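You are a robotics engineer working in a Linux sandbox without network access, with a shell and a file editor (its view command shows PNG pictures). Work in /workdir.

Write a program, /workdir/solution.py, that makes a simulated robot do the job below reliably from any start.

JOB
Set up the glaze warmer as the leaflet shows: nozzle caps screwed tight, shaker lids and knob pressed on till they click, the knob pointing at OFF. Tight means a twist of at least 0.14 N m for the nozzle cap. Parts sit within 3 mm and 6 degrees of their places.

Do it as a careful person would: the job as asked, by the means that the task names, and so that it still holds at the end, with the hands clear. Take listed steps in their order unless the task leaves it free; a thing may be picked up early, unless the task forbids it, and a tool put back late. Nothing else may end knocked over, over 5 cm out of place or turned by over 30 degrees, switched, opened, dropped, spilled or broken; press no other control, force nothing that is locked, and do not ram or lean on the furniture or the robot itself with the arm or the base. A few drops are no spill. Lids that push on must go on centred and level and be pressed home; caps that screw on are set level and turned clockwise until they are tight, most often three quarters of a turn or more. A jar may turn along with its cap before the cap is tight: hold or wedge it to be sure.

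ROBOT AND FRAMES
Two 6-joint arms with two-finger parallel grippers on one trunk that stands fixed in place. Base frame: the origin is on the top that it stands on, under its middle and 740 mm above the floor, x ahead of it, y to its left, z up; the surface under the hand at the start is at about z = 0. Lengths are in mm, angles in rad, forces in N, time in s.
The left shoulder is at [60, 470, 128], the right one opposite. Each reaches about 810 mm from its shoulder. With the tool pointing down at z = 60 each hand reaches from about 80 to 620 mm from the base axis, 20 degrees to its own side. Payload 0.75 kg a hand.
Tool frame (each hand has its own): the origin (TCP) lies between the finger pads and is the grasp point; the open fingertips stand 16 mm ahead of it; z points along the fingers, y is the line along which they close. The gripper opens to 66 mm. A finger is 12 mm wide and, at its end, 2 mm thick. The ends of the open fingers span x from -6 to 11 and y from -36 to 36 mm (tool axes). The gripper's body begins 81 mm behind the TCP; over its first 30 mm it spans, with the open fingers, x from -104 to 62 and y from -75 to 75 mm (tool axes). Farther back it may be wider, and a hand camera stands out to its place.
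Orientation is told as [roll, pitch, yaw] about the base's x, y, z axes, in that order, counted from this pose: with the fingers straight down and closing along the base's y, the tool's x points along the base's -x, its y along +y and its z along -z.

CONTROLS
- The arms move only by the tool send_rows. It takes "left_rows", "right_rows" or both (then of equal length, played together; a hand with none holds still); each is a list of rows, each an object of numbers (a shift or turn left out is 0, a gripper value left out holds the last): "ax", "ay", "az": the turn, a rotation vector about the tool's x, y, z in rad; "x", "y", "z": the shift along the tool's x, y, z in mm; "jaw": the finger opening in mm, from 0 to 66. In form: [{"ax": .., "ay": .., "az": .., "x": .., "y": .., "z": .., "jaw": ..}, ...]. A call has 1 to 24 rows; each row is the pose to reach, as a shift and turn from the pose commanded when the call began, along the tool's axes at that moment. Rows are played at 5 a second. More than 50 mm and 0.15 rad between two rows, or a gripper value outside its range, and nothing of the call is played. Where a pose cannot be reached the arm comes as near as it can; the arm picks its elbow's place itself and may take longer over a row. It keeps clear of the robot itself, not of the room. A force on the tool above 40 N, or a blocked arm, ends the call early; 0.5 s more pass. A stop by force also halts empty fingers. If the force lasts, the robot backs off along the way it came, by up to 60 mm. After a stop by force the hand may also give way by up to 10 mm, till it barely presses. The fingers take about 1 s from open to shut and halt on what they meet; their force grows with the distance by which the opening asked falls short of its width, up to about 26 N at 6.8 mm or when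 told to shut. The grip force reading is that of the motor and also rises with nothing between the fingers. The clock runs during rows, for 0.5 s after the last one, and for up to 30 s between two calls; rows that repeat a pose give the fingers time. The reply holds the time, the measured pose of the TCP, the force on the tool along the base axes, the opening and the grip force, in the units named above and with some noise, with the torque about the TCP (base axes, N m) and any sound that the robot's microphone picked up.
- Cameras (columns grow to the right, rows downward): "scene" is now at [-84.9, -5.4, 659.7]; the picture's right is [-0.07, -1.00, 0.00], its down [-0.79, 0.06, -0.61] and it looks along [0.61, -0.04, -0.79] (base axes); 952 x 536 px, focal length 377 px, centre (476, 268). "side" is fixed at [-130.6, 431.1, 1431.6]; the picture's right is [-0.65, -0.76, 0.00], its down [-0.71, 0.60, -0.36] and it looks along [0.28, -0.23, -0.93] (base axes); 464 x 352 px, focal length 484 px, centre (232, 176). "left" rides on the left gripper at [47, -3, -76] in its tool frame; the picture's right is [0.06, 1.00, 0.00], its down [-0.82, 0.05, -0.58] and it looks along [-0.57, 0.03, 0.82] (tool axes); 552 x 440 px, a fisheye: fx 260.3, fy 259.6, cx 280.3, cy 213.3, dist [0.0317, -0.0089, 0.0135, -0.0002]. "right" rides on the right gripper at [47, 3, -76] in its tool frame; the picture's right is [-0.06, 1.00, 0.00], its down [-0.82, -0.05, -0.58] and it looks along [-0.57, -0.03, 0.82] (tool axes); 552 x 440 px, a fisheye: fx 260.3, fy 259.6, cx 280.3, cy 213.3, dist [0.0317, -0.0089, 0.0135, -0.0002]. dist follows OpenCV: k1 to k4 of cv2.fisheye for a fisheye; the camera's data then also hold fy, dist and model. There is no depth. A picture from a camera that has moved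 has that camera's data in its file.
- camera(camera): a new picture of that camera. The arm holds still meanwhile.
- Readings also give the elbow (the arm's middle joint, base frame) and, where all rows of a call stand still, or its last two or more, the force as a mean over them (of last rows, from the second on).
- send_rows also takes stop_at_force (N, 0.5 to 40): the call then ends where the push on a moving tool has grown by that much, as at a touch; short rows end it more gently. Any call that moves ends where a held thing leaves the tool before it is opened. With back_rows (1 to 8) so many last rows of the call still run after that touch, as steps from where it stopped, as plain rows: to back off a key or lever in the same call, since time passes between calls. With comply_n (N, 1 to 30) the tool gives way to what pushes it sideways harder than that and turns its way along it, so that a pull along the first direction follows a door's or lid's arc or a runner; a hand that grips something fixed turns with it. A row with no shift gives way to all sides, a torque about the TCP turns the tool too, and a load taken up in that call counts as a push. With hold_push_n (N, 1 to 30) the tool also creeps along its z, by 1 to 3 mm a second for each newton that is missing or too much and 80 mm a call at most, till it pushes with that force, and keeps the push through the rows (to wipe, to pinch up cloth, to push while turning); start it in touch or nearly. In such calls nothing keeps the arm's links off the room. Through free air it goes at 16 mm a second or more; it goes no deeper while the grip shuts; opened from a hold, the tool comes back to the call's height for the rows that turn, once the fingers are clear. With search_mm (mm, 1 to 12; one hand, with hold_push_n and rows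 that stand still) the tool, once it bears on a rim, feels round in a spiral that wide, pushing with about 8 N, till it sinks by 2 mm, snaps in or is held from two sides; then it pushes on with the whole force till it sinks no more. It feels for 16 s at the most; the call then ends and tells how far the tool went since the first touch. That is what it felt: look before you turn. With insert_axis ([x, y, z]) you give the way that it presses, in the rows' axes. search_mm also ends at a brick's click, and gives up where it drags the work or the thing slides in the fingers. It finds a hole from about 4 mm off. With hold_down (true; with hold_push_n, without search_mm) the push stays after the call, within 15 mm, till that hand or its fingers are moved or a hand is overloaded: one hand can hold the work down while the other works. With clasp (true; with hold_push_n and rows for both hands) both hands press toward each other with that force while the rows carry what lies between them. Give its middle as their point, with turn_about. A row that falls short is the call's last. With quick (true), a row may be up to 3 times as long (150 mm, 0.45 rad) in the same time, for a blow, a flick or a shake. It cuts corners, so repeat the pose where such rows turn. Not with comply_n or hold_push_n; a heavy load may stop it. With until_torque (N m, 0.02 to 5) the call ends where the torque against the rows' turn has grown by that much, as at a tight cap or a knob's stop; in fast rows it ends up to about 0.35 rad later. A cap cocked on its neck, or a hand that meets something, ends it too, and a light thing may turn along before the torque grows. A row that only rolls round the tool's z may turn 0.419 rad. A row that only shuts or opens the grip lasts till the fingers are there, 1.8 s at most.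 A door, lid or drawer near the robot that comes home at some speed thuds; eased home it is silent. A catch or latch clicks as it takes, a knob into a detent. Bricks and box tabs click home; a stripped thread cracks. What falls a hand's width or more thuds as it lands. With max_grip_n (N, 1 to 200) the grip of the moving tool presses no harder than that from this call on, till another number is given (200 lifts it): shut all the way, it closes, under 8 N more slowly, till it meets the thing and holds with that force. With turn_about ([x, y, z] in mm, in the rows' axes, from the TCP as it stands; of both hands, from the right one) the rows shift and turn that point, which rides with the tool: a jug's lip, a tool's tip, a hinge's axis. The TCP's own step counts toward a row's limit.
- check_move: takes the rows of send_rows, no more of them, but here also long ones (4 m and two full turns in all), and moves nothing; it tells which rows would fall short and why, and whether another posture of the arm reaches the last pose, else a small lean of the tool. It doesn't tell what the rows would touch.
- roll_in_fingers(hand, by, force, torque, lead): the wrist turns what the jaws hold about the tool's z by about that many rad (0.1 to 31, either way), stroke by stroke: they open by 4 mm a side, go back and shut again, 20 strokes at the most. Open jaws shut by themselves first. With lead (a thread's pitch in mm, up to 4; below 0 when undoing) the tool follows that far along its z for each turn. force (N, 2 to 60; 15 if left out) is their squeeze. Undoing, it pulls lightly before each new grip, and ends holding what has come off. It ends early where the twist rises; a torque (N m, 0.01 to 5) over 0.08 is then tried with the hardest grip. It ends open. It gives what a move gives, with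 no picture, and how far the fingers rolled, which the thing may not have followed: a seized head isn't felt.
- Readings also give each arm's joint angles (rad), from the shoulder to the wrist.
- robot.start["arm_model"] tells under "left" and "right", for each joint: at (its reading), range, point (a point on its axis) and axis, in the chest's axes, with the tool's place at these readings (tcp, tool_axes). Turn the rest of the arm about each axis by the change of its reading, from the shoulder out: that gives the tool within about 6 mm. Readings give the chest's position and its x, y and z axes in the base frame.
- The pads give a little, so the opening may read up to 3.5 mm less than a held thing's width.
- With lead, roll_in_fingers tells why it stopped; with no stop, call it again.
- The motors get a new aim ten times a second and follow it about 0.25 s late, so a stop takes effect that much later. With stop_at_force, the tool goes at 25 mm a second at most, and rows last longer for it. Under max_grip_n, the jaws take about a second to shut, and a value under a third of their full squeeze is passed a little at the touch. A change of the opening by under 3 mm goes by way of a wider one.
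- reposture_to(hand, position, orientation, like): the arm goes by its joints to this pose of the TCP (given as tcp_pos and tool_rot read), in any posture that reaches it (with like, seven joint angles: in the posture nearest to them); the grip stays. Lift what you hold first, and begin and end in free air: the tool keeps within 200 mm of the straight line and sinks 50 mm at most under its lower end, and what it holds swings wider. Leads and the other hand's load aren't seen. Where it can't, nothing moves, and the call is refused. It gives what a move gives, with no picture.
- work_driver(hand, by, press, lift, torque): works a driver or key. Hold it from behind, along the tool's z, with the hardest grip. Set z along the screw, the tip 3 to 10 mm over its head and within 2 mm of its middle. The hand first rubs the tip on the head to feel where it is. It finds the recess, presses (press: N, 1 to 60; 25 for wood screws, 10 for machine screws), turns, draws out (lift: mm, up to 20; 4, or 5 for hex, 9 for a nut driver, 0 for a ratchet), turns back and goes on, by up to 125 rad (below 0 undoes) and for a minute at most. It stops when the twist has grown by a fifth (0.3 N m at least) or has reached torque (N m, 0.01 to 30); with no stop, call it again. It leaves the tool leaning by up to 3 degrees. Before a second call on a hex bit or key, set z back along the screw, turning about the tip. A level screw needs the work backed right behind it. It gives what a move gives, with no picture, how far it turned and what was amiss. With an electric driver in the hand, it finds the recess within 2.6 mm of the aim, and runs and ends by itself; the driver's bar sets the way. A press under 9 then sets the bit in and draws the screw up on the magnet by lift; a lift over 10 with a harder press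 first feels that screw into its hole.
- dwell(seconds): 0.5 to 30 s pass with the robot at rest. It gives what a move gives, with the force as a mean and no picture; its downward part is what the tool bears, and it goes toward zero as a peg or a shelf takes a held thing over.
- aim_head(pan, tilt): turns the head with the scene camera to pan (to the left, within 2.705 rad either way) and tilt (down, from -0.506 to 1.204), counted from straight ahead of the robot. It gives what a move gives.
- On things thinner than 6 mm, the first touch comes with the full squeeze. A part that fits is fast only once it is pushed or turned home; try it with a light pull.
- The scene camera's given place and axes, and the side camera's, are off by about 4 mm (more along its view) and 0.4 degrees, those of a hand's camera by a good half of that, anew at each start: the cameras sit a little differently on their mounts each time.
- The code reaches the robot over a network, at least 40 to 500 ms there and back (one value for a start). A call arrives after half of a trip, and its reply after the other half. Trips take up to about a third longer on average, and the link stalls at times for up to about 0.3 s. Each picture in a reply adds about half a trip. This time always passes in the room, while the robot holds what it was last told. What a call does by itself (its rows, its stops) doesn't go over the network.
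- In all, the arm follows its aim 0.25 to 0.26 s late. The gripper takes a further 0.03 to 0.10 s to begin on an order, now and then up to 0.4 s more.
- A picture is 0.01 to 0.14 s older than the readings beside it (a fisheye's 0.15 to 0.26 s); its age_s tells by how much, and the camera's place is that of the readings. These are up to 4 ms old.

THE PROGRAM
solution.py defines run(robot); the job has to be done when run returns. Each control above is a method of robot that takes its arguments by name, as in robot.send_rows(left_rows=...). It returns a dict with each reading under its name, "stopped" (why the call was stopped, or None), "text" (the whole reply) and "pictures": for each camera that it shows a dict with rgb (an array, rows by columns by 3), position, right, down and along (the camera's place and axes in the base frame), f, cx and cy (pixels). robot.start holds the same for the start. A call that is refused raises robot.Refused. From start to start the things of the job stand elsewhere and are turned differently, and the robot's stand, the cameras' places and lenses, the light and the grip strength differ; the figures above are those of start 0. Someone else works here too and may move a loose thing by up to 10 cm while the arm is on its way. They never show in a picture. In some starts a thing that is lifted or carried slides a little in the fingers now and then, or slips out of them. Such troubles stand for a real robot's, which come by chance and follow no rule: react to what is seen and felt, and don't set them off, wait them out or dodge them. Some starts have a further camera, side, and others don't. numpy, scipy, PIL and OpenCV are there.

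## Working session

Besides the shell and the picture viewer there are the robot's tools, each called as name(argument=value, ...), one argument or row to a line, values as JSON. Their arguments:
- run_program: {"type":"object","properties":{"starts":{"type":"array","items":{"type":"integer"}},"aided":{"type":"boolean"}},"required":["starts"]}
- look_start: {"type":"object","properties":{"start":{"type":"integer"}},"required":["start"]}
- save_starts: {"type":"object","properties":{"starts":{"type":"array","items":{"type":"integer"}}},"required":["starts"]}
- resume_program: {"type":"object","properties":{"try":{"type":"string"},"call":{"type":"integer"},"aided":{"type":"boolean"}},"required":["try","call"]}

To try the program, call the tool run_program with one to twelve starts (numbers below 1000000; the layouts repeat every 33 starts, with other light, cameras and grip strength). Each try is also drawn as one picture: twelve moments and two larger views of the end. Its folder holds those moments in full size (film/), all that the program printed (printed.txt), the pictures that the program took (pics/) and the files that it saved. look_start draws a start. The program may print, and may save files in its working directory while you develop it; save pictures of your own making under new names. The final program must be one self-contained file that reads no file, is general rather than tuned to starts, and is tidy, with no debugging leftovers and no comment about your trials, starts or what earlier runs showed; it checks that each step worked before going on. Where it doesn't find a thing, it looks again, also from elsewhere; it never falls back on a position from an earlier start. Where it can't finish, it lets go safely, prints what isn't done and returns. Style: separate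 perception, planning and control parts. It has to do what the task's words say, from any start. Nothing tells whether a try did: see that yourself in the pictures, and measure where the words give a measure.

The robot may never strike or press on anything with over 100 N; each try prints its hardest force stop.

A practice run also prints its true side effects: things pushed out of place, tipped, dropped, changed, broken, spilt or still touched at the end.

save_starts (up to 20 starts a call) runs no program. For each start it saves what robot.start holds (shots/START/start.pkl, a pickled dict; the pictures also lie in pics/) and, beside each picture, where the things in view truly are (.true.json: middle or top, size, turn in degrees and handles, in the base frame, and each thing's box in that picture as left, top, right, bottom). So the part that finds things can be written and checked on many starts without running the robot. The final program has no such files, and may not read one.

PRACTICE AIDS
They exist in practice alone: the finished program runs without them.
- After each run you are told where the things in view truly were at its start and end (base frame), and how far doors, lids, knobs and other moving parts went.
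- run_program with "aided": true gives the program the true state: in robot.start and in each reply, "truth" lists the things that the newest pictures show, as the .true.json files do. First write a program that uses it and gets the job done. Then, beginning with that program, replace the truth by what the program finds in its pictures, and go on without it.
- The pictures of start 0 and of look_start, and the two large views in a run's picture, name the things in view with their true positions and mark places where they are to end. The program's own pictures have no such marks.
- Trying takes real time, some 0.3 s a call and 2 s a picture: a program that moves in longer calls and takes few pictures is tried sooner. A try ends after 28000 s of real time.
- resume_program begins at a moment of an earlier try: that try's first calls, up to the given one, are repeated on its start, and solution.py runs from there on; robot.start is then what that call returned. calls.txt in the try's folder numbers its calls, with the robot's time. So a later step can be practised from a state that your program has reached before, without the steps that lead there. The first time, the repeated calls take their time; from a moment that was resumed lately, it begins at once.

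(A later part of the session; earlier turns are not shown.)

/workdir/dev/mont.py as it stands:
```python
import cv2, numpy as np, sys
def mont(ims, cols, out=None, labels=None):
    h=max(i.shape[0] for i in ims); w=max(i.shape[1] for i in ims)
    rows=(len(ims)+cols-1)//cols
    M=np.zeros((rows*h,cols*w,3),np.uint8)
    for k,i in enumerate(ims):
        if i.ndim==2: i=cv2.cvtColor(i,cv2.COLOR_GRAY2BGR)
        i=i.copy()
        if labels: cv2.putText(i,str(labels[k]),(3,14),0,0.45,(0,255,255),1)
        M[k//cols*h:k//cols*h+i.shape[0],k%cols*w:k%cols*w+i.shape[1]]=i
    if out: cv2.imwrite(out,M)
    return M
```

```bash
cd /workdir; mkdir -p src exp; cat > exp/base0.py <<'E'
import numpy as np, cv2, pickle, time
from scipy.spatial.transform import Rotation as Ro
DOWN=np.diag([-1.,1,-1])
def rot(v): return Ro.from_rotvec(v).as_matrix()
def rvec(R): return Ro.from_matrix(R).as_rotvec()
def rpy(r,p,y): return Ro.from_euler('xyz',[r,p,y]).as_matrix()@DOWN
class Rig:
    def __init__(s,robot):
        s.r=robot; s.last=robot.start; s.log=[('start',{},robot.start)]
        s.cmd={h:s.pose(h) for h in('left','right')}
    def pose(s,h): return rpy(*s.last[h+'_tool_rot']),np.array(s.last[h+'_tcp_pos'])
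    def call(s,n,**k):
        t=time.time(); r=getattr(s.r,n)(**k)
        if 'left_tcp_pos' in r: s.last=r
        r['real']=time.time()-t; r['cmd']=dict(s.cmd)
        s.log.append((n,k,r)); return r
    def go(s,h,R,p,jaw=None,step=35,hold=1,**kw):
        R0,p0=s.cmd[h]; d=R0.T@(np.array(p,float)-p0); w=rvec(R0.T@R)
        n=max(1,int(np.ceil(max(np.linalg.norm(d)/step,np.linalg.norm(w)/0.14))))
        if n+hold>24:
            s.go(h,R0@rot(w/2),p0+R0@d/2,jaw,step,0,**kw); return s.go(h,R,p,jaw,step,hold,**kw)
        rows=[dict(zip(('x','y','z','ax','ay','az'),map(float,np.r_[d,w]*min(1,i/n)))) for i in range(1,n+1+hold)]
        if jaw is not None:
            for r in rows: r['jaw']=jaw
        s.cmd[h]=(R,np.array(p,float))
        r=s.call('send_rows',**{h+'_rows':rows},**kw)
        Rm,pm=s.pose(h)
        print(len(s.log)-1,h,np.round(p),'err',np.round(pm-p,1),np.round(np.degrees(rvec(Rm@R.T)),1),'F',r[h+'_force'],r['stopped'],list(r['pictures']),'real %.1f'%r['real'],r['clock'])
        return r
    def save(s): pickle.dump(s.log,open('log.pkl','wb'))
CAM=np.array([47,0,-75.]); ALONG=np.array([-.574,0,.819])
def view(target,dist,yaw,pitch):
    R=rpy(0,pitch,yaw); return R,np.array(target)-R@(CAM+ALONG*dist)
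E
cat exp/base0.py - > solution.py <<'E'
def run(robot):
    g=Rig(robot)
    print(dir(robot))
    try:
        g.go('left',rpy(0,0,0),[350,470,300]); print(g.last['text'])
        g.go('right',rpy(0,0,0),[350,-470,300])
        r=g.call('camera',camera='scene'); print(r['text'],r['real'], r.keys()); print(r.get('truth'))
        for p,pitch in (([430,130,220],-.5),([430,0,220],-.5),([430,-100,220],-.5),([450,-100,150],-.3),([450,10,150],-.3)):
            g.go('left',rpy(0,pitch,0),p); g.call('camera',camera='left')
        g.go('left',rpy(0,0,0),[350,10,220])
        for t,d,yaw,pitch in (([330,10,70],220,0,.55),([240,-40,40],190,0,.55),([330,10,70],220,-1.57,.3),([461,375,70],200,0,.5),([461,375,70],200,-1.3,0),([320,315,35],180,0,.5),([320,315,35],180,-1.3,0.1)):
            R,p=view(t,d,yaw,pitch)
            g.go('left',R,[p[0],p[1],230]); g.go('left',R,p); g.call('camera',camera='left'); g.go('left',R,[p[0],p[1],230])
        g.go('left',rpy(0,0,0),[350,470,300])
        for t,d,yaw,pitch in (([464,-387,15],140,0,.3),([436,-228,23],140,0.6,.3),([384,-442,12],140,0,.2),([310,-245,20],140,0.6,0.1),([240,-60,40],140,0.8,0.5),([115,-225,20],160,1.4,0.2)):
            R,p=view(t,d,yaw,pitch)
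            g.go('right',R,[p[0],p[1],200]); g.go('right',R,p); g.call('camera',camera='right'); g.go('right',R,[p[0],p[1],200])
    finally: g.save()
E
```

```text
(no output)
```

run_program(
  starts=[0],
  aided=true,
)

```text
start 0: the program ran to its end; ended at 115 s after 67 calls; force stops 0; side effects: none; picture: runs/003_start0/film.png
truly, at the start (base frame, mm): water insert middle [461.0, 375.0, 55.0], turned -77.0 degrees; well plate middle [320.0, 315.0, 31.0], turned -90.0 degrees; chocolate glaze bottle middle [411.0, 160.0, 71.0], turned 77.0 degrees; strawberry glaze bottle middle [141.0, 230.0, 59.0], turned 71.0 degrees; pandan glaze bottle middle [134.0, 84.0, 59.0], turned -109.0 degrees; red sugar shaker middle [121.0, -190.0, 20.0], turned 90.0 degrees; yellow sugar shaker middle [107.0, -263.0, 20.0], turned 89.0 degrees; blue sugar shaker middle [148.0, -353.0, 30.0], turned -110.0 degrees; dial thermometer middle [464.0, -387.0, 15.0], turned 0.0 degrees; nozzle cap middle [375.0, -175.0, 33.0], turned -90.0 degrees; nozzle cap middle [375.0, -253.0, 33.0], turned -90.0 degrees; nozzle cap middle [384.0, -442.0, 12.0], turned 133.0 degrees; shaker lid middle [297.0, -175.0, 20.0], turned -90.0 degrees; shaker lid middle [310.0, -245.0, 20.0], turned 115.0 degrees; shaker lid middle [258.0, -375.0, 20.0], turned 140.0 degrees; heat knob middle [436.0, -228.0, 23.0], turned 78.0 degrees
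truly, at the end (base frame, mm): water insert middle [461.0, 375.0, 55.0], turned -77.0 degrees; well plate middle [320.0, 315.0, 31.0], turned -90.0 degrees; chocolate glaze bottle middle [411.0, 160.0, 71.0], turned 77.0 degrees; strawberry glaze bottle middle [141.0, 230.0, 59.0], turned 71.0 degrees; pandan glaze bottle middle [134.0, 84.0, 59.0], turned -109.0 degrees; red sugar shaker middle [121.0, -190.0, 20.0], turned 90.0 degrees; yellow sugar shaker middle [107.0, -263.0, 20.0], turned 89.0 degrees; blue sugar shaker middle [148.0, -353.0, 30.0], turned -110.0 degrees; dial thermometer middle [464.0, -387.0, 15.0], turned 0.0 degrees; nozzle cap middle [375.0, -175.0, 33.0], turned -90.0 degrees; nozzle cap middle [375.0, -253.0, 33.0], turned -90.0 degrees; nozzle cap middle [384.0, -442.0, 12.0], turned 133.0 degrees; shaker lid middle [297.0, -175.0, 20.0], turned -90.0 degrees; shaker lid middle [310.0, -245.0, 20.0], turned 115.0 degrees; shaker lid middle [258.0, -375.0, 20.0], turned 140.0 degrees; heat knob middle [436.0, -228.0, 23.0], turned 78.0 degrees
l 2.3 59.8
38 left [305. 315. 230.] err [-18.1 105.9  12.6] [-0.7 -4.5 -0.2] F [1.2, -1.1, -7.6] None [] real 1.7 62.0
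39 left [307. 362. 230.] err [-16.6 104.8  16.6] [-0.9 -5.2  0. ] F [10.3, -2.5, 6.7] None [] real 2.6 65.2
40 left [307. 362. 113.] err [ -8.  102.2  23.2] [-1.2 -6.6 -0.2] F [-0.2, 0.9, 5.7] None [] real 2.1 67.1
42 left [307. 362. 230.] err [-18.7 104.3  12.7] [-0.8 -4.7  0.2] F [1.8, 0.4, -7.5] None [] real 1.4 69.8
43 left [350 470 300] err [-29.  106.1  21.2] [-1.1 -6.  -0.3] F [-8.9, -5.4, -10.2] None [] real 2.3 73.0
44 right [ 444. -387.  200.] err [-0.6 -2.8  0. ] [ 0.7 -0.1 -0.2] F [-17.7, -4.0, -7.6] None [] real 2.3 75.2
45 right [ 444. -387.   63.] err [ 2.4 -1.3  4. ] [ 0.9 -0.6 -0.3] F [4.2, 0.8, 6.7] None [] real 1.5 77.1
47 right [ 444. -387.  200.] err [ -0.4  -2.  -13.2] [ 0.4  1.8 -0.1] F [-2.0, -0.8, -8.7] None [] real 1.7 79.6
48 right [ 419. -239.  200.] err [-1.6 -2.2  2.3] [ 0.5 -0.2 -0.4] F [-18.3, -11.9, -9.0] None [] real 2.4 81.9
49 right [ 419. -239.   71.] err [2.4 0.8 7.7] [ 0.7 -0.6 -0.1] F [3.7, 1.7, 6.1] None [] real 1.2 83.8
51 right [ 419. -239.  200.] err [  2.1   0.7 -13. ] [-0.6  1.6 -0.1] F [-3.6, -2.7, -8.6] None [] real 2.1 86.2
52 right [ 359. -442.  200.] err [ 2.   1.8 -4.2] [0.6 0.9 0.1] F [13.6, 1.1, 4.4] None [] real 3.1 88.8
53 right [ 359. -442.   57.] err [1.9 1.6 4.1] [ 0.8 -0.7 -0.1] F [2.5, -0.7, 6.0] None [] real 2.1 90.9
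55 right [ 359. -442.  200.] err [  0.1   2.  -10. ] [0.8 1.5 0.2] F [-0.5, -0.5, -9.0] None [] real 2.3 93.6
56 right [ 286. -262.  200.] err [-3.9 -3.4  0.9] [ 0.4  0.2 -0.2] F [-8.6, -8.4, -5.5] None [] real 2.0 96.0
57 right [ 286. -262.   63.] err [1.7 2.7 4.4] [ 0.8 -0.5 -0.3] F [0.6, 1.6, 7.4] None [] real 1.6 97.9
59 right [ 286. -262.  200.] err [-1.7  0.4 -5.8] [-0.4  1.2 -0. ] F [-0.5, 0.6, -7.9] None [] real 1.8 100.4
60 right [233. -67. 200.] err [ 0.4 -3.   0.8] [ 0.3 -0.8  0. ] F [-11.6, -24.8, -9.4] None [] real 2.1 102.8
61 right [233. -67.  91.] err [ 0.5 -0.   5.8] [ 0.5 -0.7 -0.3] F [2.5, 4.4, 5.7] None [] real 1.6 104.8
63 right [233. -67. 200.] err [-0.1 -1.3 -5.2] [-0.5 -0.2 -0.1] F [-2.2, -5.9, -4.3] None [] real 1.8 107.3
64 right [ 109. -257.  200.] err [-0.7  1.9 -1. ] [-0.5 -0.4 -0.4] F [3.6, 11.9, 5.3] None [] real 2.1 109.8
65 right [ 109. -257.   84.] err [0.4 2.1 4.9] [ 0.9 -0.8 -0.1] F [-0.8, 2.3, 6.9] None [] real 1.8 111.8
67 right [ 109. -257.  200.] err [-0.4 -1.9 -6.7] [-1.1 -0.4 -0.2] F [-1.3, 0.4, -7.9] None [] real 1.7 114.3
```

```bash
cd /workdir; ls; ls -R tries | head -80
```

```text
dev
exp
pics
runs
shots
solution.py
src
start0
vls: cannot access 'tries': No such file or directory
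```

```bash
cd /workdir; ls runs/003_start0 runs/003_start0/pics | tr '\n' ' '; cut -c1-220 runs/003_start0/printed.txt | head -90 | grep -v -E '^(left_|right_|chest)'
```

```text
runs/003_start0: calls.txt film film.png log.pkl pics printed.txt solution.py  runs/003_start0/pics: 000_left.json 000_left.png 000_right.json 000_right.png 000_scene.json 000_scene.png 000_side.json 000_side.png 004_scene.json 004_scene.png 006_left.json 006_left.png 009_left.json 009_left.png 011_left.json 011_left.png 013_left.json 013_left.png 016_left.json 016_left.png 021_left.json 021_left.png 026_left.json 026_left.png 031_left.json 031_left.png 036_left.json 036_left.png 041_left.json 041_left.png 046_left.json 046_left.png 051_left.json 051_left.png 057_right.json 057_right.png 062_right.json 062_right.png 067_right.json 067_right.png 073_right.json 073_right.png 078_right.json 078_right.png 083_right.json 083_right.png ['Refused', '__class__', '__delattr__', '__dict__', '__dir__', '__doc__', '__eq__', '__firstlineno__', '__format__', '__ge__', '__getattr__', '__getattribute__', '__getstate__', '__gt__', '__hash__', '__init__', '__init_
1 left [350 470 300] err [ 3.3  1.5 -6.6] [-0.9  1.4  0. ] F [3.7, -0.2, -4.0] None [] real 3.1 3.4
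clock: 3.4
left joints allow a turn about the tool's z of: [2.967, -2.967]
head pan, tilt: [-0.072, 0.918]
2 right [ 350 -470  300] err [ 0.   0.1 -5.1] [0.5 0.4 0.1] F [-5.2, 1.2, -7.5] None [] real 2.5 6.3
taken 2.1707935333251953 dict_keys(['stopped', 'text', 'taken', 'truth', 'pictures', 'real', 'cmd'])
[{'name': 'water insert', 'centre': [461.0, 375.0, 55.0], 'size': [223.0, 76.0, 86.0], 'yaw': -77.0, 'tilt': 0, 'foot_top_z': [12.0, 98.0]}, {'name': 'well plate', 'centre': [320.0, 315.0, 31.0], 'size': [215.0, 67.0, 22
4 left [430 130 220] err [-3.5  0.8  2.8] [-0.4  0.3  0.1] F [-7.8, 9.9, -4.1] None [] real 3.4 10.3
6 left [430   0 220] err [0.7 2.  5. ] [-0.6 -0.1  0.2] F [-4.9, 9.2, -1.0] None [] real 2.2 12.9
8 left [ 430 -100  220] err [  0.6 101.9   5.1] [-0.7 -0.2  0.1] F [-3.5, 7.3, -0.3] None [] real 1.1 14.7
10 left [ 450 -100  150] err [-12.2 102.2  39.5] [-0.5 -6.1  0.1] F [-6.3, 10.0, -1.3] None [] real 1.6 16.6
12 left [450  10 150] err [-10.8 101.7  21.2] [ 1.  -4.8  0.1] F [14.3, -16.7, 3.1] None [] real 1.9 19.3
14 left [350  10 220] err [-15.9 102.6  11.1] [ 1.4 -4.9 -0.1] F [0.9, -0.2, -8.4] None [] real 1.8 22.0
15 left [317.  10. 230.] err [-19.9 104.9  25. ] [-0.4 -6.4 -0.1] F [-15.2, 15.6, -10.2] None [] real 1.7 23.9
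16 left [317.  10. 201.] err [-16.1 103.1  22.4] [-0.2 -5.9  0.1] F [7.3, -7.1, 7.3] None [] real 1.1 25.3
18 left [317.  10. 230.] err [-18.9 106.6  21.9] [ 0.  -6.1  0.1] F [-12.1, 13.1, -9.5] None [] real 1.5 27.2
19 left [229. -40. 230.] err [-14.8 101.5   1.7] [ 1.1 -5.4 -0.1] F [13.2, -20.3, 6.9] None [] real 1.7 28.9
20 left [229. -40. 141.] err [-10.6 100.8  15.8] [-0.4 -5.9 -0.1] F [3.8, -7.1, 5.5] None [] real 1.7 30.8
22 left [229. -40. 230.] err [-16.4 102.2   0.5] [ 1.2 -5.3 -0. ] F [-1.0, 2.3, -8.3] None [] real 1.6 33.1
23 left [330.  55. 230.] err [-18.4  99.8  13.5] [ 0.8 -5.   0.1] F [10.1, -17.6, 7.7] None [] real 3.0 36.7
24 left [330.  55. 194.] err [-15.9 102.2  13.6] [ 1.  -5.1 -0.3] F [9.5, -17.8, 4.6] None [] real 2.0 38.3
26 left [330.  55. 230.] err [-19.7 102.9  12.9] [ 1.  -5.1  0.2] F [-1.0, 2.5, -8.7] None [] real 1.5 40.4
27 left [444. 375. 230.] err [-21.  104.4  33.7] [-1.4 -6.  -0.3] F [-17.1, -1.4, -10.1] None [] real 3.0 44.0
28 left [444. 375. 180.] err [-14.1 104.6  37.3] [-1.3 -6.4 -0.2] F [1.7, 0.3, 5.1] None [] real 1.9 45.5
30 left [444. 375. 230.] err [-19.9 104.5  32.2] [-1.3 -5.7 -0.2] F [-16.9, -0.8, -9.0] None [] real 1.7 47.7
31 left [443. 440. 230.] err [-15.7 105.7  22.5] [-1.4 -4.4  0.1] F [16.8, 2.8, 6.6] None [] real 2.9 50.8
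32 left [443. 440. 159.] err [-12.  104.8  33.3] [-1.1 -6.   0.3] F [3.6, 1.5, 5.7] None [] real 2.1 52.5
34 left [443. 440. 230.] err [-17.3 104.8  17.7] [-1.6 -4.2 -0. ] F [1.2, -0.9, -8.0] None [] real 1.5 54.9
35 left [305. 315. 230.] err [-13.3 105.7  16.3] [-0.8 -5.3  0. ] F [13.6, -0.9, 3.0] None [] real 2.4 58.0
36 left [305. 315. 126.] err [ -7.  103.2  24.2] [-1.1 -6.6  0.2] F [1.4, -0.8, 6.1] None [] real 2.3 59.8
38 left [305. 315. 230.] err [-18.1 105.9  12.6] [-0.7 -4.5 -0.2] F [1.2, -1.1, -7.6] None [] real 1.7 62.0
39 left [307. 362. 230.] err [-16.6 104.8  16.6] [-0.9 -5.2  0. ] F [10.3, -2.5, 6.7] None [] real 2.6 65.2
40 left [307. 362. 113.] err [ -8.  102.2  23.2] [-1.2 -6.6 -0.2] F [-0.2, 0.9, 5.7] None [] real 2.1 67.1
42 left [307. 362. 230.] err [-18.7 104.3  12.7] [-0.8 -4.7  0.2] F [1.8, 0.4, -7.5] None [] real 1.4 69.8
43 left [350 470 300] err [-29.  106.1  21.2] [-1.1 -6.  -0.3] F [-8.9, -5.4, -10.2] None [] real 2.3 73.0
44 right [ 444. -387.  200.] err [-0.6 -2.8  0. ] [ 0.7 -0.1 -0.2] F [-17.7, -4.0, -7.6] None [] real 2.3 75.2
45 right [ 444. -387.   63.] err [ 2.4 -1.3  4. ] [ 0.9 -0.6 -0.3] F [4.2, 0.8, 6.7] None [] real 1.5 77.1
47 right [ 444. -387.  200.] err [ -0.4  -2.  -13.2] [ 0.4  1.8 -0.1] F [-2.0, -0.8, -8.7] None [] real 1.7 79.6
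48 right [ 419. -239.  200.] err [-1.6 -2.2  2.3] [ 0.5 -0.2 -0.4] F [-18.3, -11.9, -9.0] None [] real 2.4 81.9
49 right [ 419. -239.   71.] err [2.4 0.8 7.7] [ 0.7 -0.6 -0.1] F [3.7, 1.7, 6.1] None [] real 1.2 83.8
51 right [ 419. -239.  200.] err [  2.1   0.7 -13. ] [-0.6  1.6 -0.1] F [-3.6, -2.7, -8.6] None [] real 2.1 86.2
52 right [ 359. -442.  200.] err [ 2.   1.8 -4.2] [0.6 0.9 0.1] F [13.6, 1.1, 4.4] None [] real 3.1 88.8
53 right [ 359. -442.   57.] err [1.9 1.6 4.1] [ 0.8 -0.7 -0.1] F [2.5, -0.7, 6.0] None [] real 2.1 90.9
55 right [ 359. -442.  200.] err [  0.1   2.  -10. ] [0.8 1.5 0.2] F [-0.5, -0.5, -9.0] None [] real 2.3 93.6
56 right [ 286. -262.  200.] err [-3.9 -3.4  0.9] [ 0.4  0.2 -0.2] F [-8.6, -8.4, -5.5] None [] real 2.0 96.0
57 right [ 286. -262.   63.] err [1.7 2.7 4.4] [ 0.8 -0.5 -0.3] F [0.6, 1.6, 7.4] None [] real 1.6 97.9
59 right [ 286. -262.  200.] err [-1.7  0.4 -5.8] [-0.4  1.2 -0. ] F [-0.5, 0.6, -7.9] None [] real 1.8 100.4
60 right [233. -67. 200.] err [ 0.4 -3.   0.8] [ 0.3 -0.8  0. ] F [-11.6, -24.8, -9.4] None [] real 2.1 102.8
61 right [233. -67.  91.] err [ 0.5 -0.   5.8] [ 0.5 -0.7 -0.3] F [2.5, 4.4, 5.7] None [] real 1.6 104.8
63 right [233. -67. 200.] err [-0.1 -1.3 -5.2] [-0.5 -0.2 -0.1] F [-2.2, -5.9, -4.3] None [] real 1.8 107.3
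64 right [ 109. -257.  200.] err [-0.7  1.9 -1. ] [-0.5 -0.4 -0.4] F [3.6, 11.9, 5.3] None [] real 2.1 109.8
65 right [ 109. -257.   84.] err [0.4 2.1 4.9] [ 0.9 -0.8 -0.1] F [-0.8, 2.3, 6.9] None [] real 1.8 111.8
67 right [ 109. -257.  200.] err [-0.4 -1.9 -6.7] [-1.1 -0.4 -0.2] F [-1.3, 0.4, -7.9] None [] real 1.7 114.3
```

View /workdir/runs/003_start0/film.png

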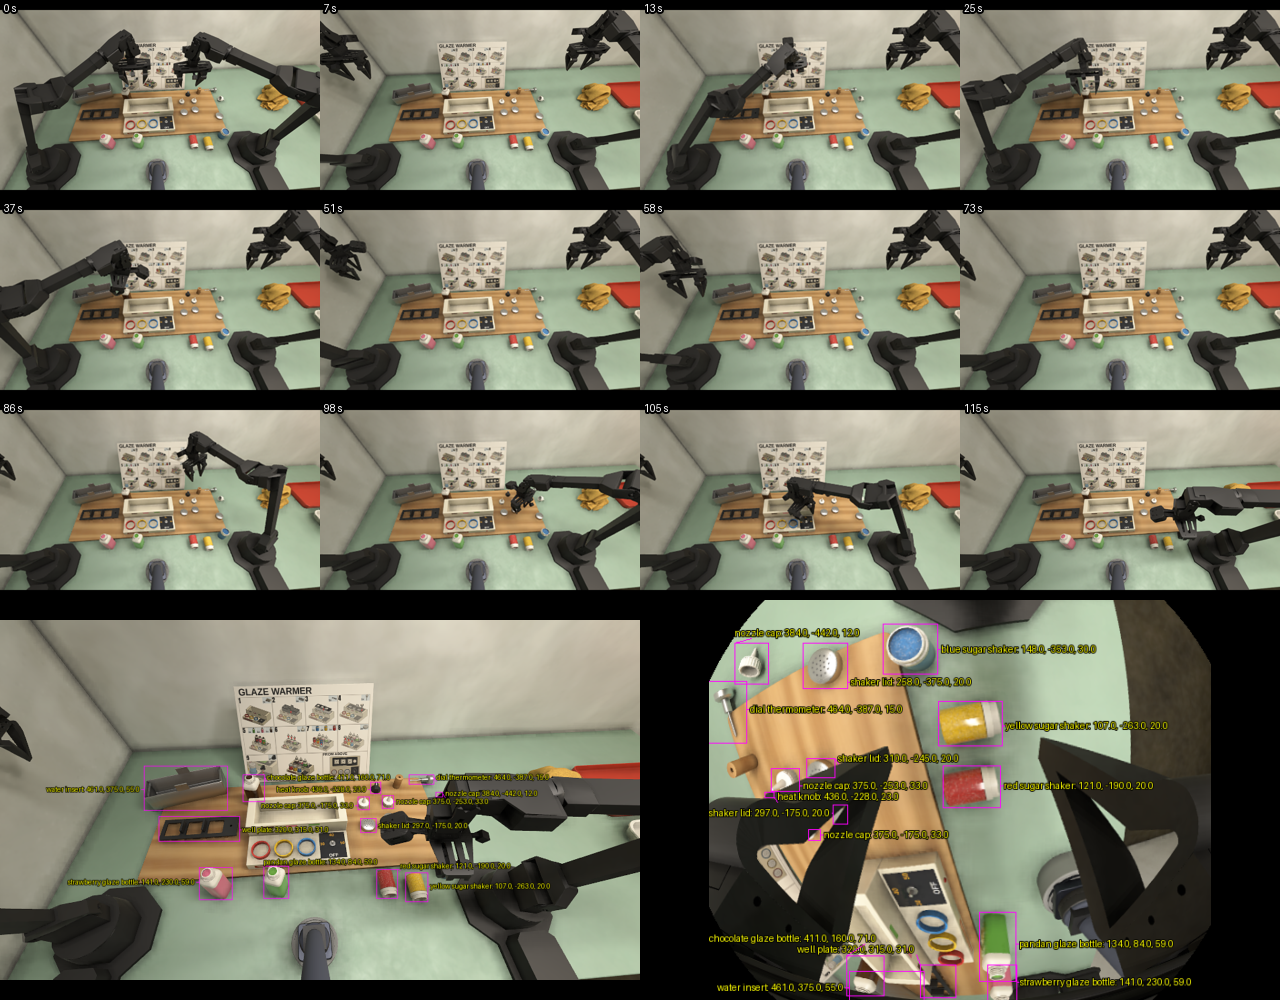

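```bash
cd /workdir; python3 -c "
import sys; sys.path.insert(0,'dev')
from mont import *
import json
d='runs/003_start0/pics/'
def undist(n,f=520,W=1400,H=1100,tilt=0):
    c=json.load(open(d+n+'.json')); im=cv2.imread(d+n+'.png')
    K=np.array([[c['f'],0,c['cx']],[0,c['fy'],c['cy']],[0,0,1]])
    m=cv2.fisheye.initUndistortRectifyMap(K,np.array(c['dist']),cv2.Rodrigues(np.array([tilt,0,0.]))[0],np.array([[f,0,W/2],[0,f,H/2],[0,0,1]]),(W,H),cv2.CV_32F)
    return cv2.remap(im,*m,cv2.INTER_LANCZOS4)[::-1,::-1]
mont([cv2.resize(cv2.imread(d+n+'_left.png')[::-1,::-1],None,fx=1.7,fy=1.7,interpolation=cv2.INTER_LANCZOS4) for n in ('006','009','013','016')],2,'v/a.png')
mont([cv2.imread(d+n+'_left.png')[::-1,::-1] for n in ('021','026','031','036','041','046','051')]+[cv2.imread(d+n+'_right.png')[::-1,::-1] for n in ('057','062','067','073','078')],3,'v/b.png')
cv2.imwrite('v/c.png',cv2.resize(cv2.imread(d+'004_scene.png')[85:245,355:565],None,fx=6,fy=6,interpolation=cv2.INTER_LANCZOS4))
"
```

```text
(no output)
```

View /workdir/v/a.png

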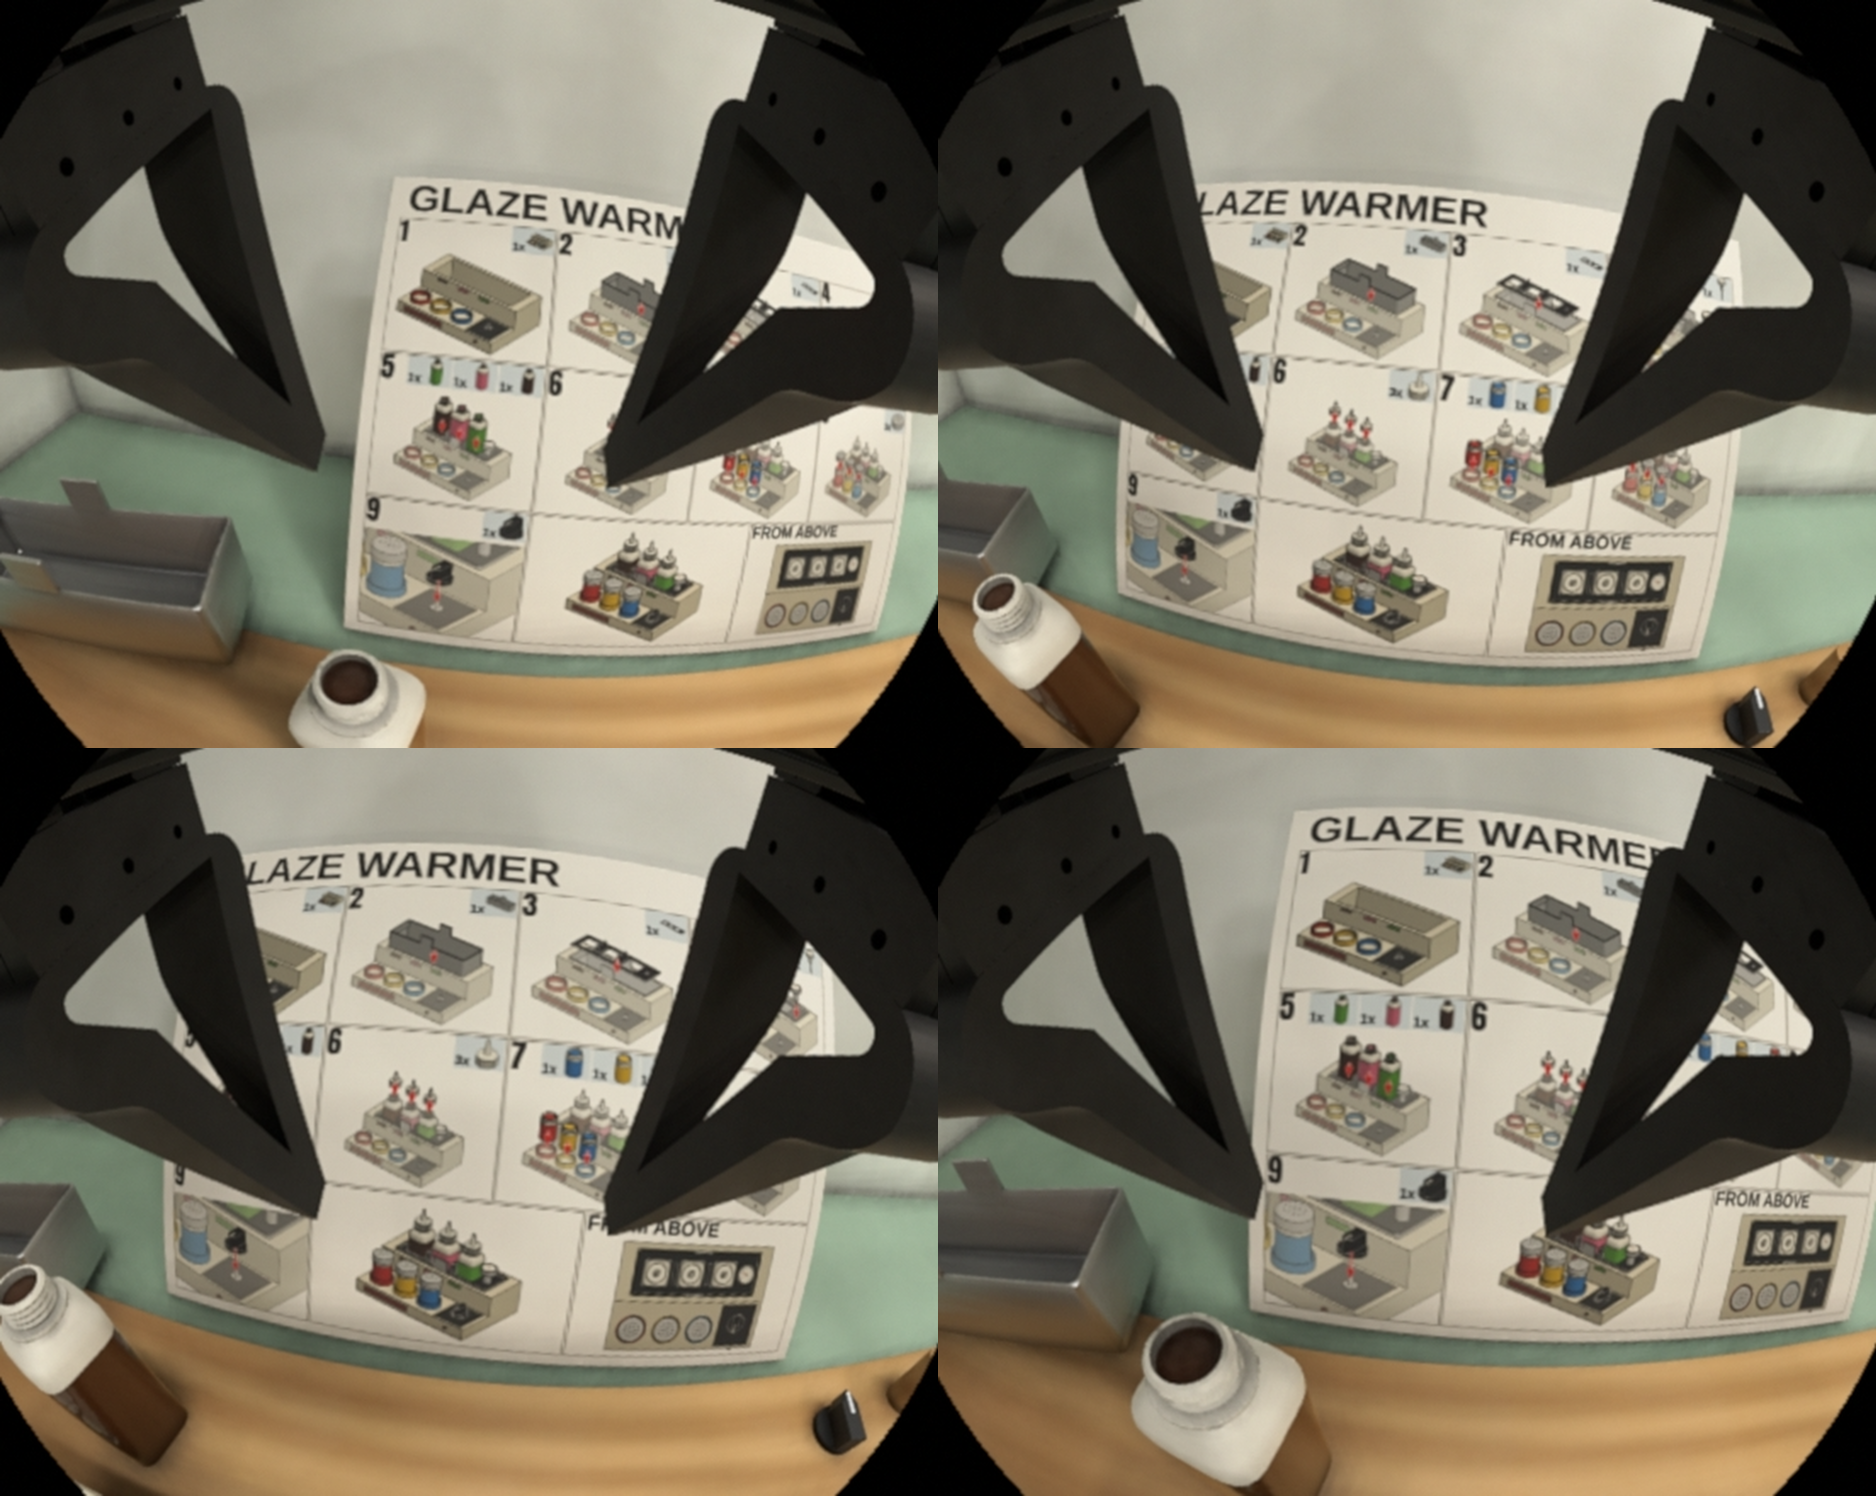

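View /workdir/v/b.png

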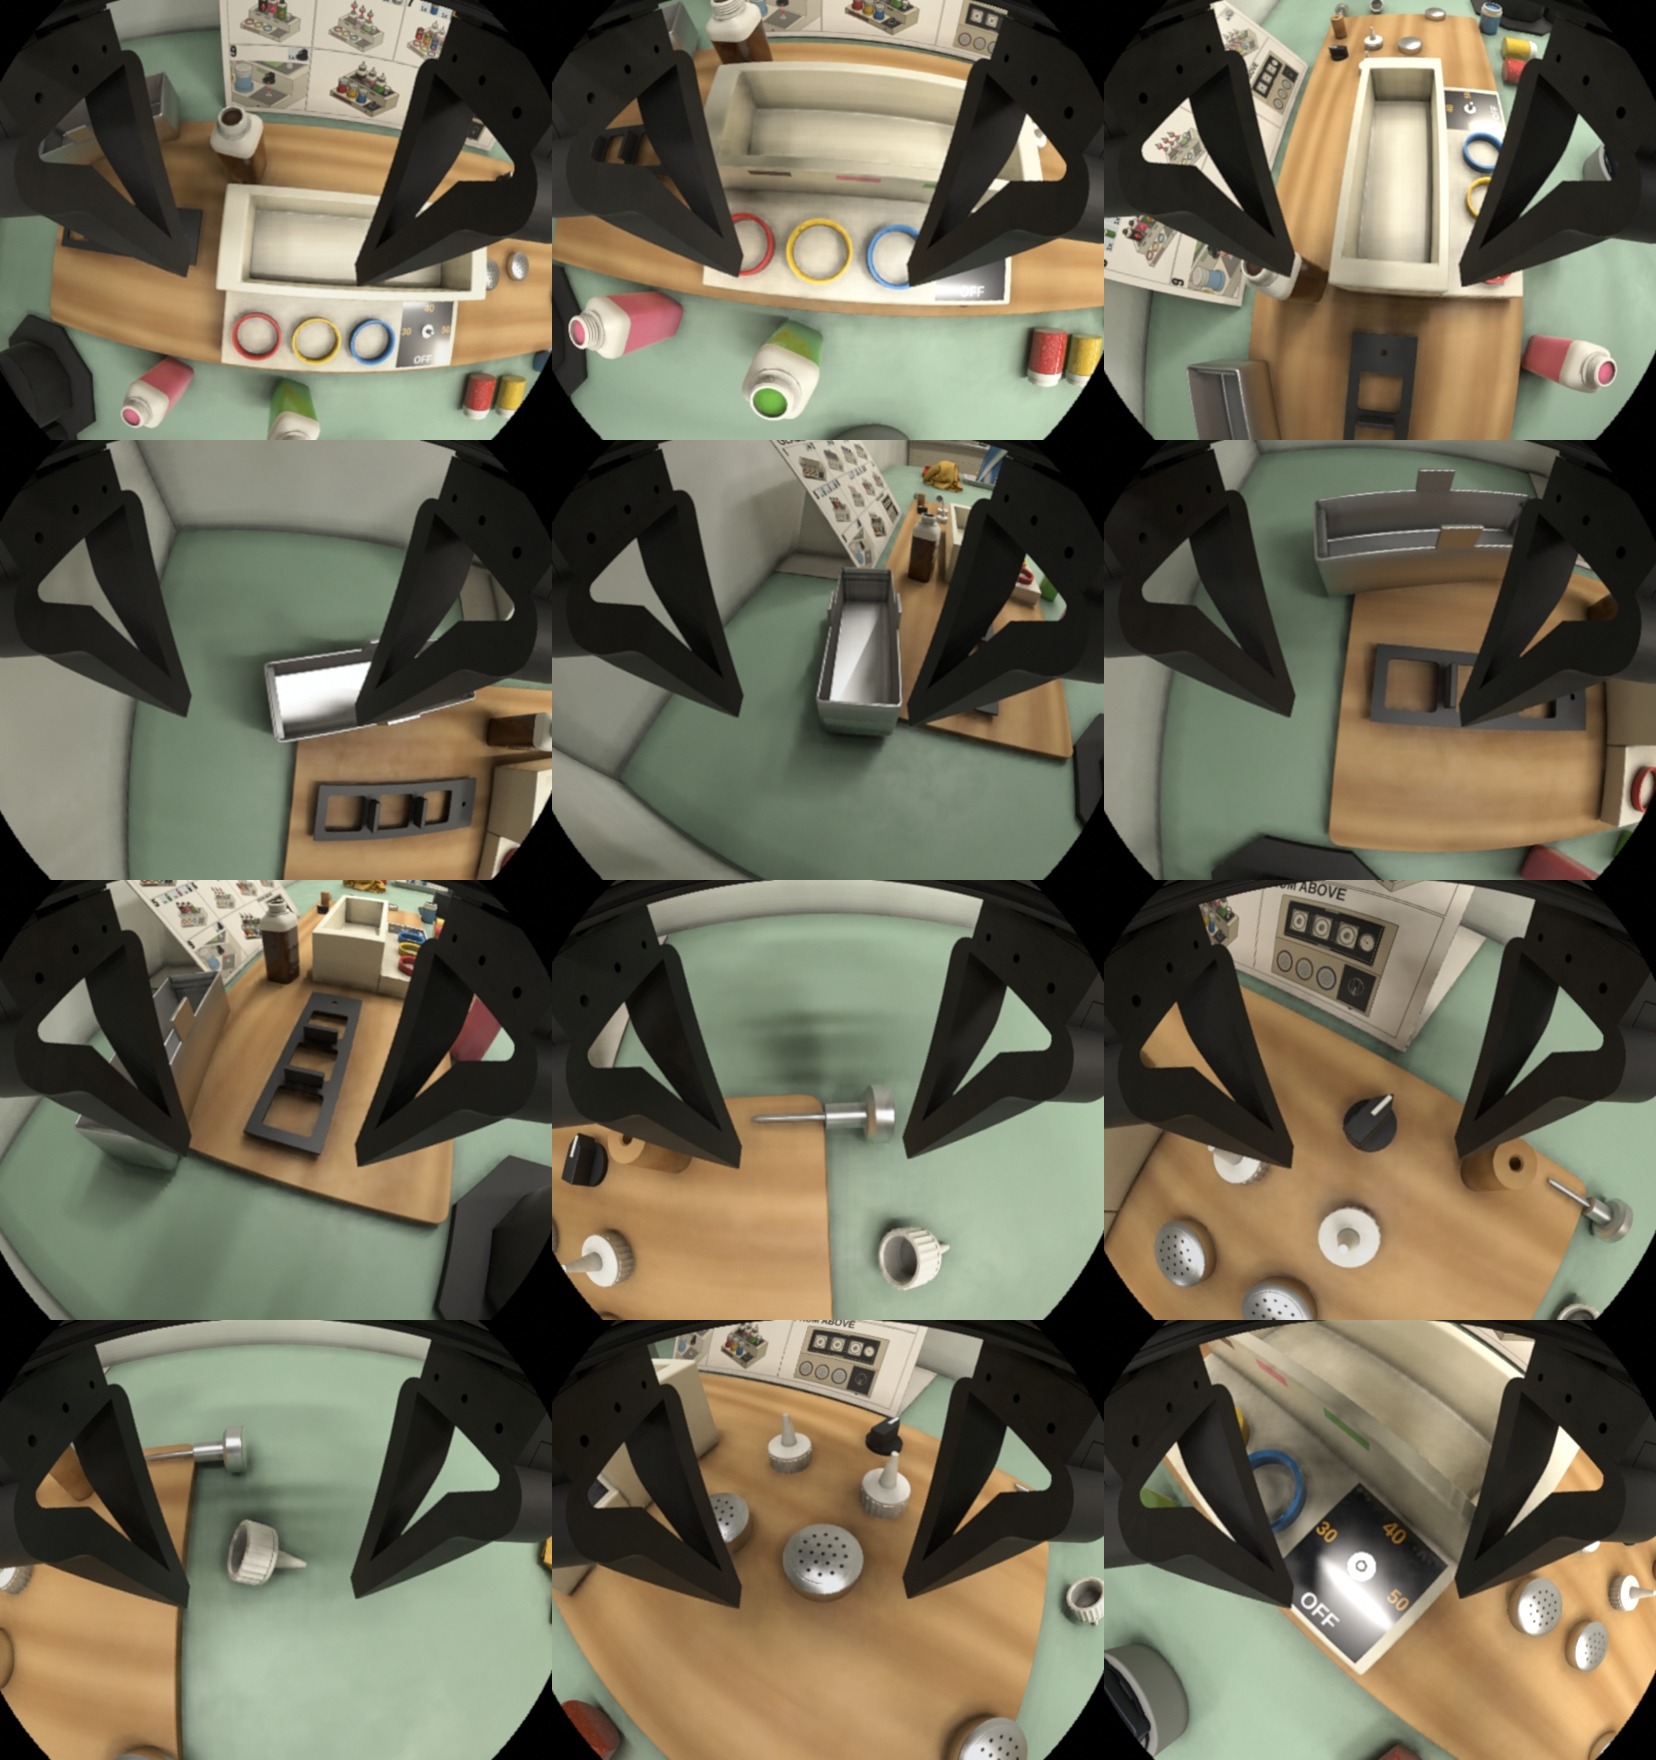

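```bash
cd /workdir; cat > exp/kin0.py <<'E'
def Rz(a): c,s=np.cos(a),np.sin(a); return np.array([[c,-s,0],[s,c,0],[0,0,1.]])
def Ry(a): c,s=np.cos(a),np.sin(a); return np.array([[c,0,s],[0,1,0],[-s,0,c]])
L1,A1,L2,L3=305.9,0.196,300.,199.7
def fk(h,q):
    s=-1 if h=='left' else 1; S=np.array([60,-470.*s,128.1])
    R1=Rz(s*q[0]); E=S+R1@Ry(q[1]+A1)[:,2]*L1; R3=R1@Ry(q[1]+q[2]); W=E+R3[:,2]*L2
    R4=R3@Rz(s*q[3]); R5=R4@Ry(q[4]); R=R5@Rz(s*q[5]); p=W+R[:,2]*L3
    ax=np.array([[0,0,s],R1[:,1],R1[:,1],s*R3[:,2],R4[:,1],s*R[:,2]]); pt=np.array([S,S,E,W,W,W])
    return R,p,np.r_[np.cross(ax,p-pt).T,ax.T]
def ik(h,R,p):
    s=-1 if h=='left' else 1; d=p-R[:,2]*L3-np.array([60,-470.*s,128.1]); D=np.linalg.norm(d)
    if D>L1+L2-1.5: return None
    a=np.arctan2(d[1],d[0]); up=np.arccos(d[2]/D)-np.arccos((L1**2+D*D-L2**2)/2/L1/D)
    q2=up-A1; q3=np.arccos((D*D-L1**2-L2**2)/2/L1/L2)+A1
    M=(Rz(a)@Ry(q2+q3)).T@R
    q=np.array([s*a,q2,q3,s*np.arctan2(M[1,2],M[0,2]),np.arccos(M[2,2]),s*np.arctan2(M[2,1],-M[2,0])])
    if q[4]>2.17 or q[1]>1.2 or abs(q[5])>2.95: return None
    return q
def joints(r,h): return np.delete(np.array(r[h+'_joint angles']),2)
E
cat exp/base0.py exp/kin0.py - > dev/t.py <<'E'
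np.set_printoptions(precision=2,suppress=True,linewidth=220)
log=pickle.load(open('runs/003_start0/log.pkl','rb'))
print([k for k in log[1][2]])
for i,(n,k,r) in enumerate(log):
    for h in('left','right'):
        if h+'_rows' in k and (h=='right' or i<6):
            q=joints(r,h); R,p,J=fk(h,q); qc=ik(h,*r['cmd'][h])
            tau=J.T@np.r_[np.array(r[h+'_force'])/1000,r[h+'_torque']]
            print(i,h[0],p-r[h+'_tcp_pos'],1e3*rvec(R@rpy(*r[h+'_tool_rot']).T),'dq',np.round(1e3*(qc-q)),'tau',tau)
E
python3 dev/t.py
```

```text
['stopped', 'text', 'clock', 'left_tcp_pos', 'left_tool_rot', 'left_force', 'left_torque', 'left_finger_gap', 'left_gripper_force', 'left_joint angles', 'left_elbow', 'right_tcp_pos', 'right_tool_rot', 'right_force', 'right_torque', 'right_finger_gap', 'right_gripper_force', 'right_joint angles', 'right_elbow', "left joints allow a turn about the tool's z of", 'chest position', 'chest axes', 'head pan, tilt', 'truth', 'pictures', 'real', 'cmd']
1 l [ 0.07  0.08 -0.09] [0.   1.19 0.45] dq [ 16. -23.  -0. -16.  -2.  12.] tau [ 0.    1.5   0.35 -0.06 -1.04  0.06]
2 r [-0.53  0.21  0.12] [-0.14  2.35 -0.09] dq [  5.  -1. -16.  -9.   8.   5.] tau [0.32 1.01 2.62 0.12 0.73 0.03]
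4 l [-0.41 -0.33 -0.5 ] [-0.13  1.8  -1.72] dq [ -2.  11.  -6. -11.  -5.   1.] tau [-1.09  1.14  4.05  0.38  2.94  0.01]
44 r [-0.27  0.39  0.  ] [1.03 0.31 2.37] dq [ 10.   7. -10.  -9.   6.  10.] tau [-0.09  1.3   5.02 -0.38  2.67 -0.01]
45 r [-0.3   0.21  0.21] [-0.73  0.99  0.6 ] dq [  9.   7.   5. -11.  -1.   9.] tau [-0.04 -2.58 -2.48  0.09 -0.13  0.03]
47 r [ 0.03  0.08 -0.09] [-0.1  0.8  1.6] dq [  9. -21. -19.  -9.   9.  10.] tau [-0.14  2.89  2.09 -0.26 -0.55 -0.01]
48 r [ 0.19 -0.11 -0.11] [-1.51  1.86  0.13] dq [  5.  13. -14.  -5.   5.  -2.] tau [-0.12  1.86  5.55 -0.    3.3   0.03]
49 r [-0.16  0.2   0.06] [-0.57  1.28  1.17] dq [ 3. 10. 13. -5. -9.  3.] tau [-0.28 -2.44 -2.15 -0.14 -0.05  0.05]
51 r [-0.22  0.12  0.22] [-1.21  2.02  0.53] dq [  3. -32.   2.  -5.  -2.   2.] tau [-0.19  3.09  2.48 -0.07 -0.05  0.05]
52 r [ 0.26 -0.04  0.13] [1.47 0.92 0.27] dq [  2. -20.   7. -12.  -3.   5.] tau [-0.12 -0.09 -4.   -0.07 -2.16  0.08]
53 r [-0.24  0.08 -0.03] [-0.64 -0.18  1.36] dq [  2.  11.   3. -12.  -0.   9.] tau [-0.23 -1.66 -1.85 -0.25  0.06 -0.02]
55 r [-0.17  0.17  0.35] [ 0.92 -0.95  1.27] dq [  2. -21. -12. -15.   8.  10.] tau [-0.1   2.31  2.03 -0.1  -0.66 -0.05]
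56 r [-0.06 -0.45  0.23] [-0.84  2.23  0.03] dq [  6.  18. -16.  -7.  -2.   3.] tau [-0.06  1.13  4.66 -0.03  2.62 -0.04]
57 r [-0.11  0.3  -0.11] [-0.14  0.05  0.89] dq [-0.  9.  7. -6.  1. -2.] tau [ 0.25 -2.05 -1.97  0.12  0.16  0.  ]
59 r [-0.1   0.15 -0.04] [-1.52  1.52  2.81] dq [ -0. -14.  -6.  -7.  -2.   3.] tau [ 0.22  2.05  1.78  0.21 -0.57  0.  ]Traceback (most recent call last):
  File "/workdir/dev/t.py", line 61, in <module>
    print(i,h[0],p-r[h+'_tcp_pos'],1e3*rvec(R@rpy(*r[h+'_tool_rot']).T),'dq',np.round(1e3*(qc-q)),'tau',tau)
                                                                                           ~~^~
TypeError: unsupported operand type(s) for -: 'NoneType' and 'float'
```

```bash
cd /workdir; cat >> exp/base0.py <<'E'
def both(g,T,jaw=None,step=45,hold=1):
    D={h:np.r_[g.cmd[h][0].T@(np.array(p,float)-g.cmd[h][1]),rvec(g.cmd[h][0].T@R)] for h,(R,p) in T.items()}
    n=max(1,*[int(np.ceil(max(np.linalg.norm(d[:3])/step,np.linalg.norm(d[3:])/0.145))) for d in D.values()])
    k={h+'_rows':[dict(zip(('x','y','z','ax','ay','az'),map(float,d*min(1,i/n))),**({} if jaw is None else {'jaw':jaw})) for i in range(1,n+1+hold)] for h,d in D.items()}
    for h,(R,p) in T.items(): g.cmd[h]=(R,np.array(p,float))
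    r=g.call('send_rows',**k)
    if r['stopped']: print(r['stopped'])
E
cat exp/base0.py exp/kin0.py - > solution.py <<'E'
def run(robot):
    g=Rig(robot); print('t0',time.time()%10000)
    plate=[t for t in robot.start['truth'] if t['name']=='well plate'][0]['centre']
    o=np.array([plate[0]-320,plate[1]-315,0.])
    def fit(h,R,p):
        p=np.array(p,float); S=np.array([60,470*(1 if h=='left' else -1),p[2]])
        for i in range(40):
            if ik(h,R,p+0.04*(p-S)) is not None: break
            p=p+0.02*(S-p)
        else: print('no ik',h,p)
        return R,p
    def mir(x,y,z,pitch,yaw,roll=0,off=o):
        return {'left':fit('left',rpy(roll,pitch,yaw),off+[x,y,z]),'right':fit('right',rpy(-roll,pitch,-yaw),off+[x,-y,z])}
    def pics(*c):
        for a in c: g.call('camera',camera=a)
    try:
        both(g,mir(330,560,330,0,0,off=0*o)); pics('scene')
        both(g,mir(200,300,230,.3,-.6)); pics('left','right')
        both(g,mir(420,330,220,.3,-.3)); pics('left','right')
        both(g,mir(430,160,180,.2,-.6)); pics('left','right')
        if plate[:2]==[320,315] or plate[:2]==[320,365]:
            rng=np.random.default_rng(int(plate[1]))
            for base in (mir(330,170,180,0,-.8,off=0*o),mir(280,380,180,0,-.3,off=0*o)):
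                both(g,base)
                cur=np.zeros(6)
                for i in range(22):
                    s=rng.choice([1,2,5,12]); cur=cur*(0.3 if s>10 else 1)+rng.normal(size=6)*s*np.r_[.6,.6,.6,.002,.002,.002]
                    both(g,{h:(rot(cur[3:])@R,p+cur[:3]) for h,(R,p) in base.items()},hold=int(rng.choice([0,1])))
                    if i%8==7: g.call('dwell',seconds=1.5)
            for h,other in (('left','right'),('right','left')):
                both(g,{other:mir(300,420,250,0,-.4,off=0*o)[other],h:mir(230,40,170,0,-.8)[h]})
                p0=g.cmd[h][1]; R0=g.cmd[h][0]
                for d in ([0,0,0],[8,0,0],[0,0,0],[0,8,0],[0,0,0],[0,0,-25],[0,0,0]):
                    both(g,{h:(R0,p0+d)}); pics(h)
                for a,jaw in (((230,40,170,0,0),40),((270,40,170,0,-1.6),25),((340,40,170,0,-2.6),10),((200,60,170,-.6,-.8),0),((240,60,170,0,-.8,.6),66),((240,60,170,0,-.8,-.6),66)):
                    both(g,{h:mir(*a)[h]},jaw); pics(h)
    finally: g.save(); print('t1',time.time()%10000)
E
```

```text
(no output)
```

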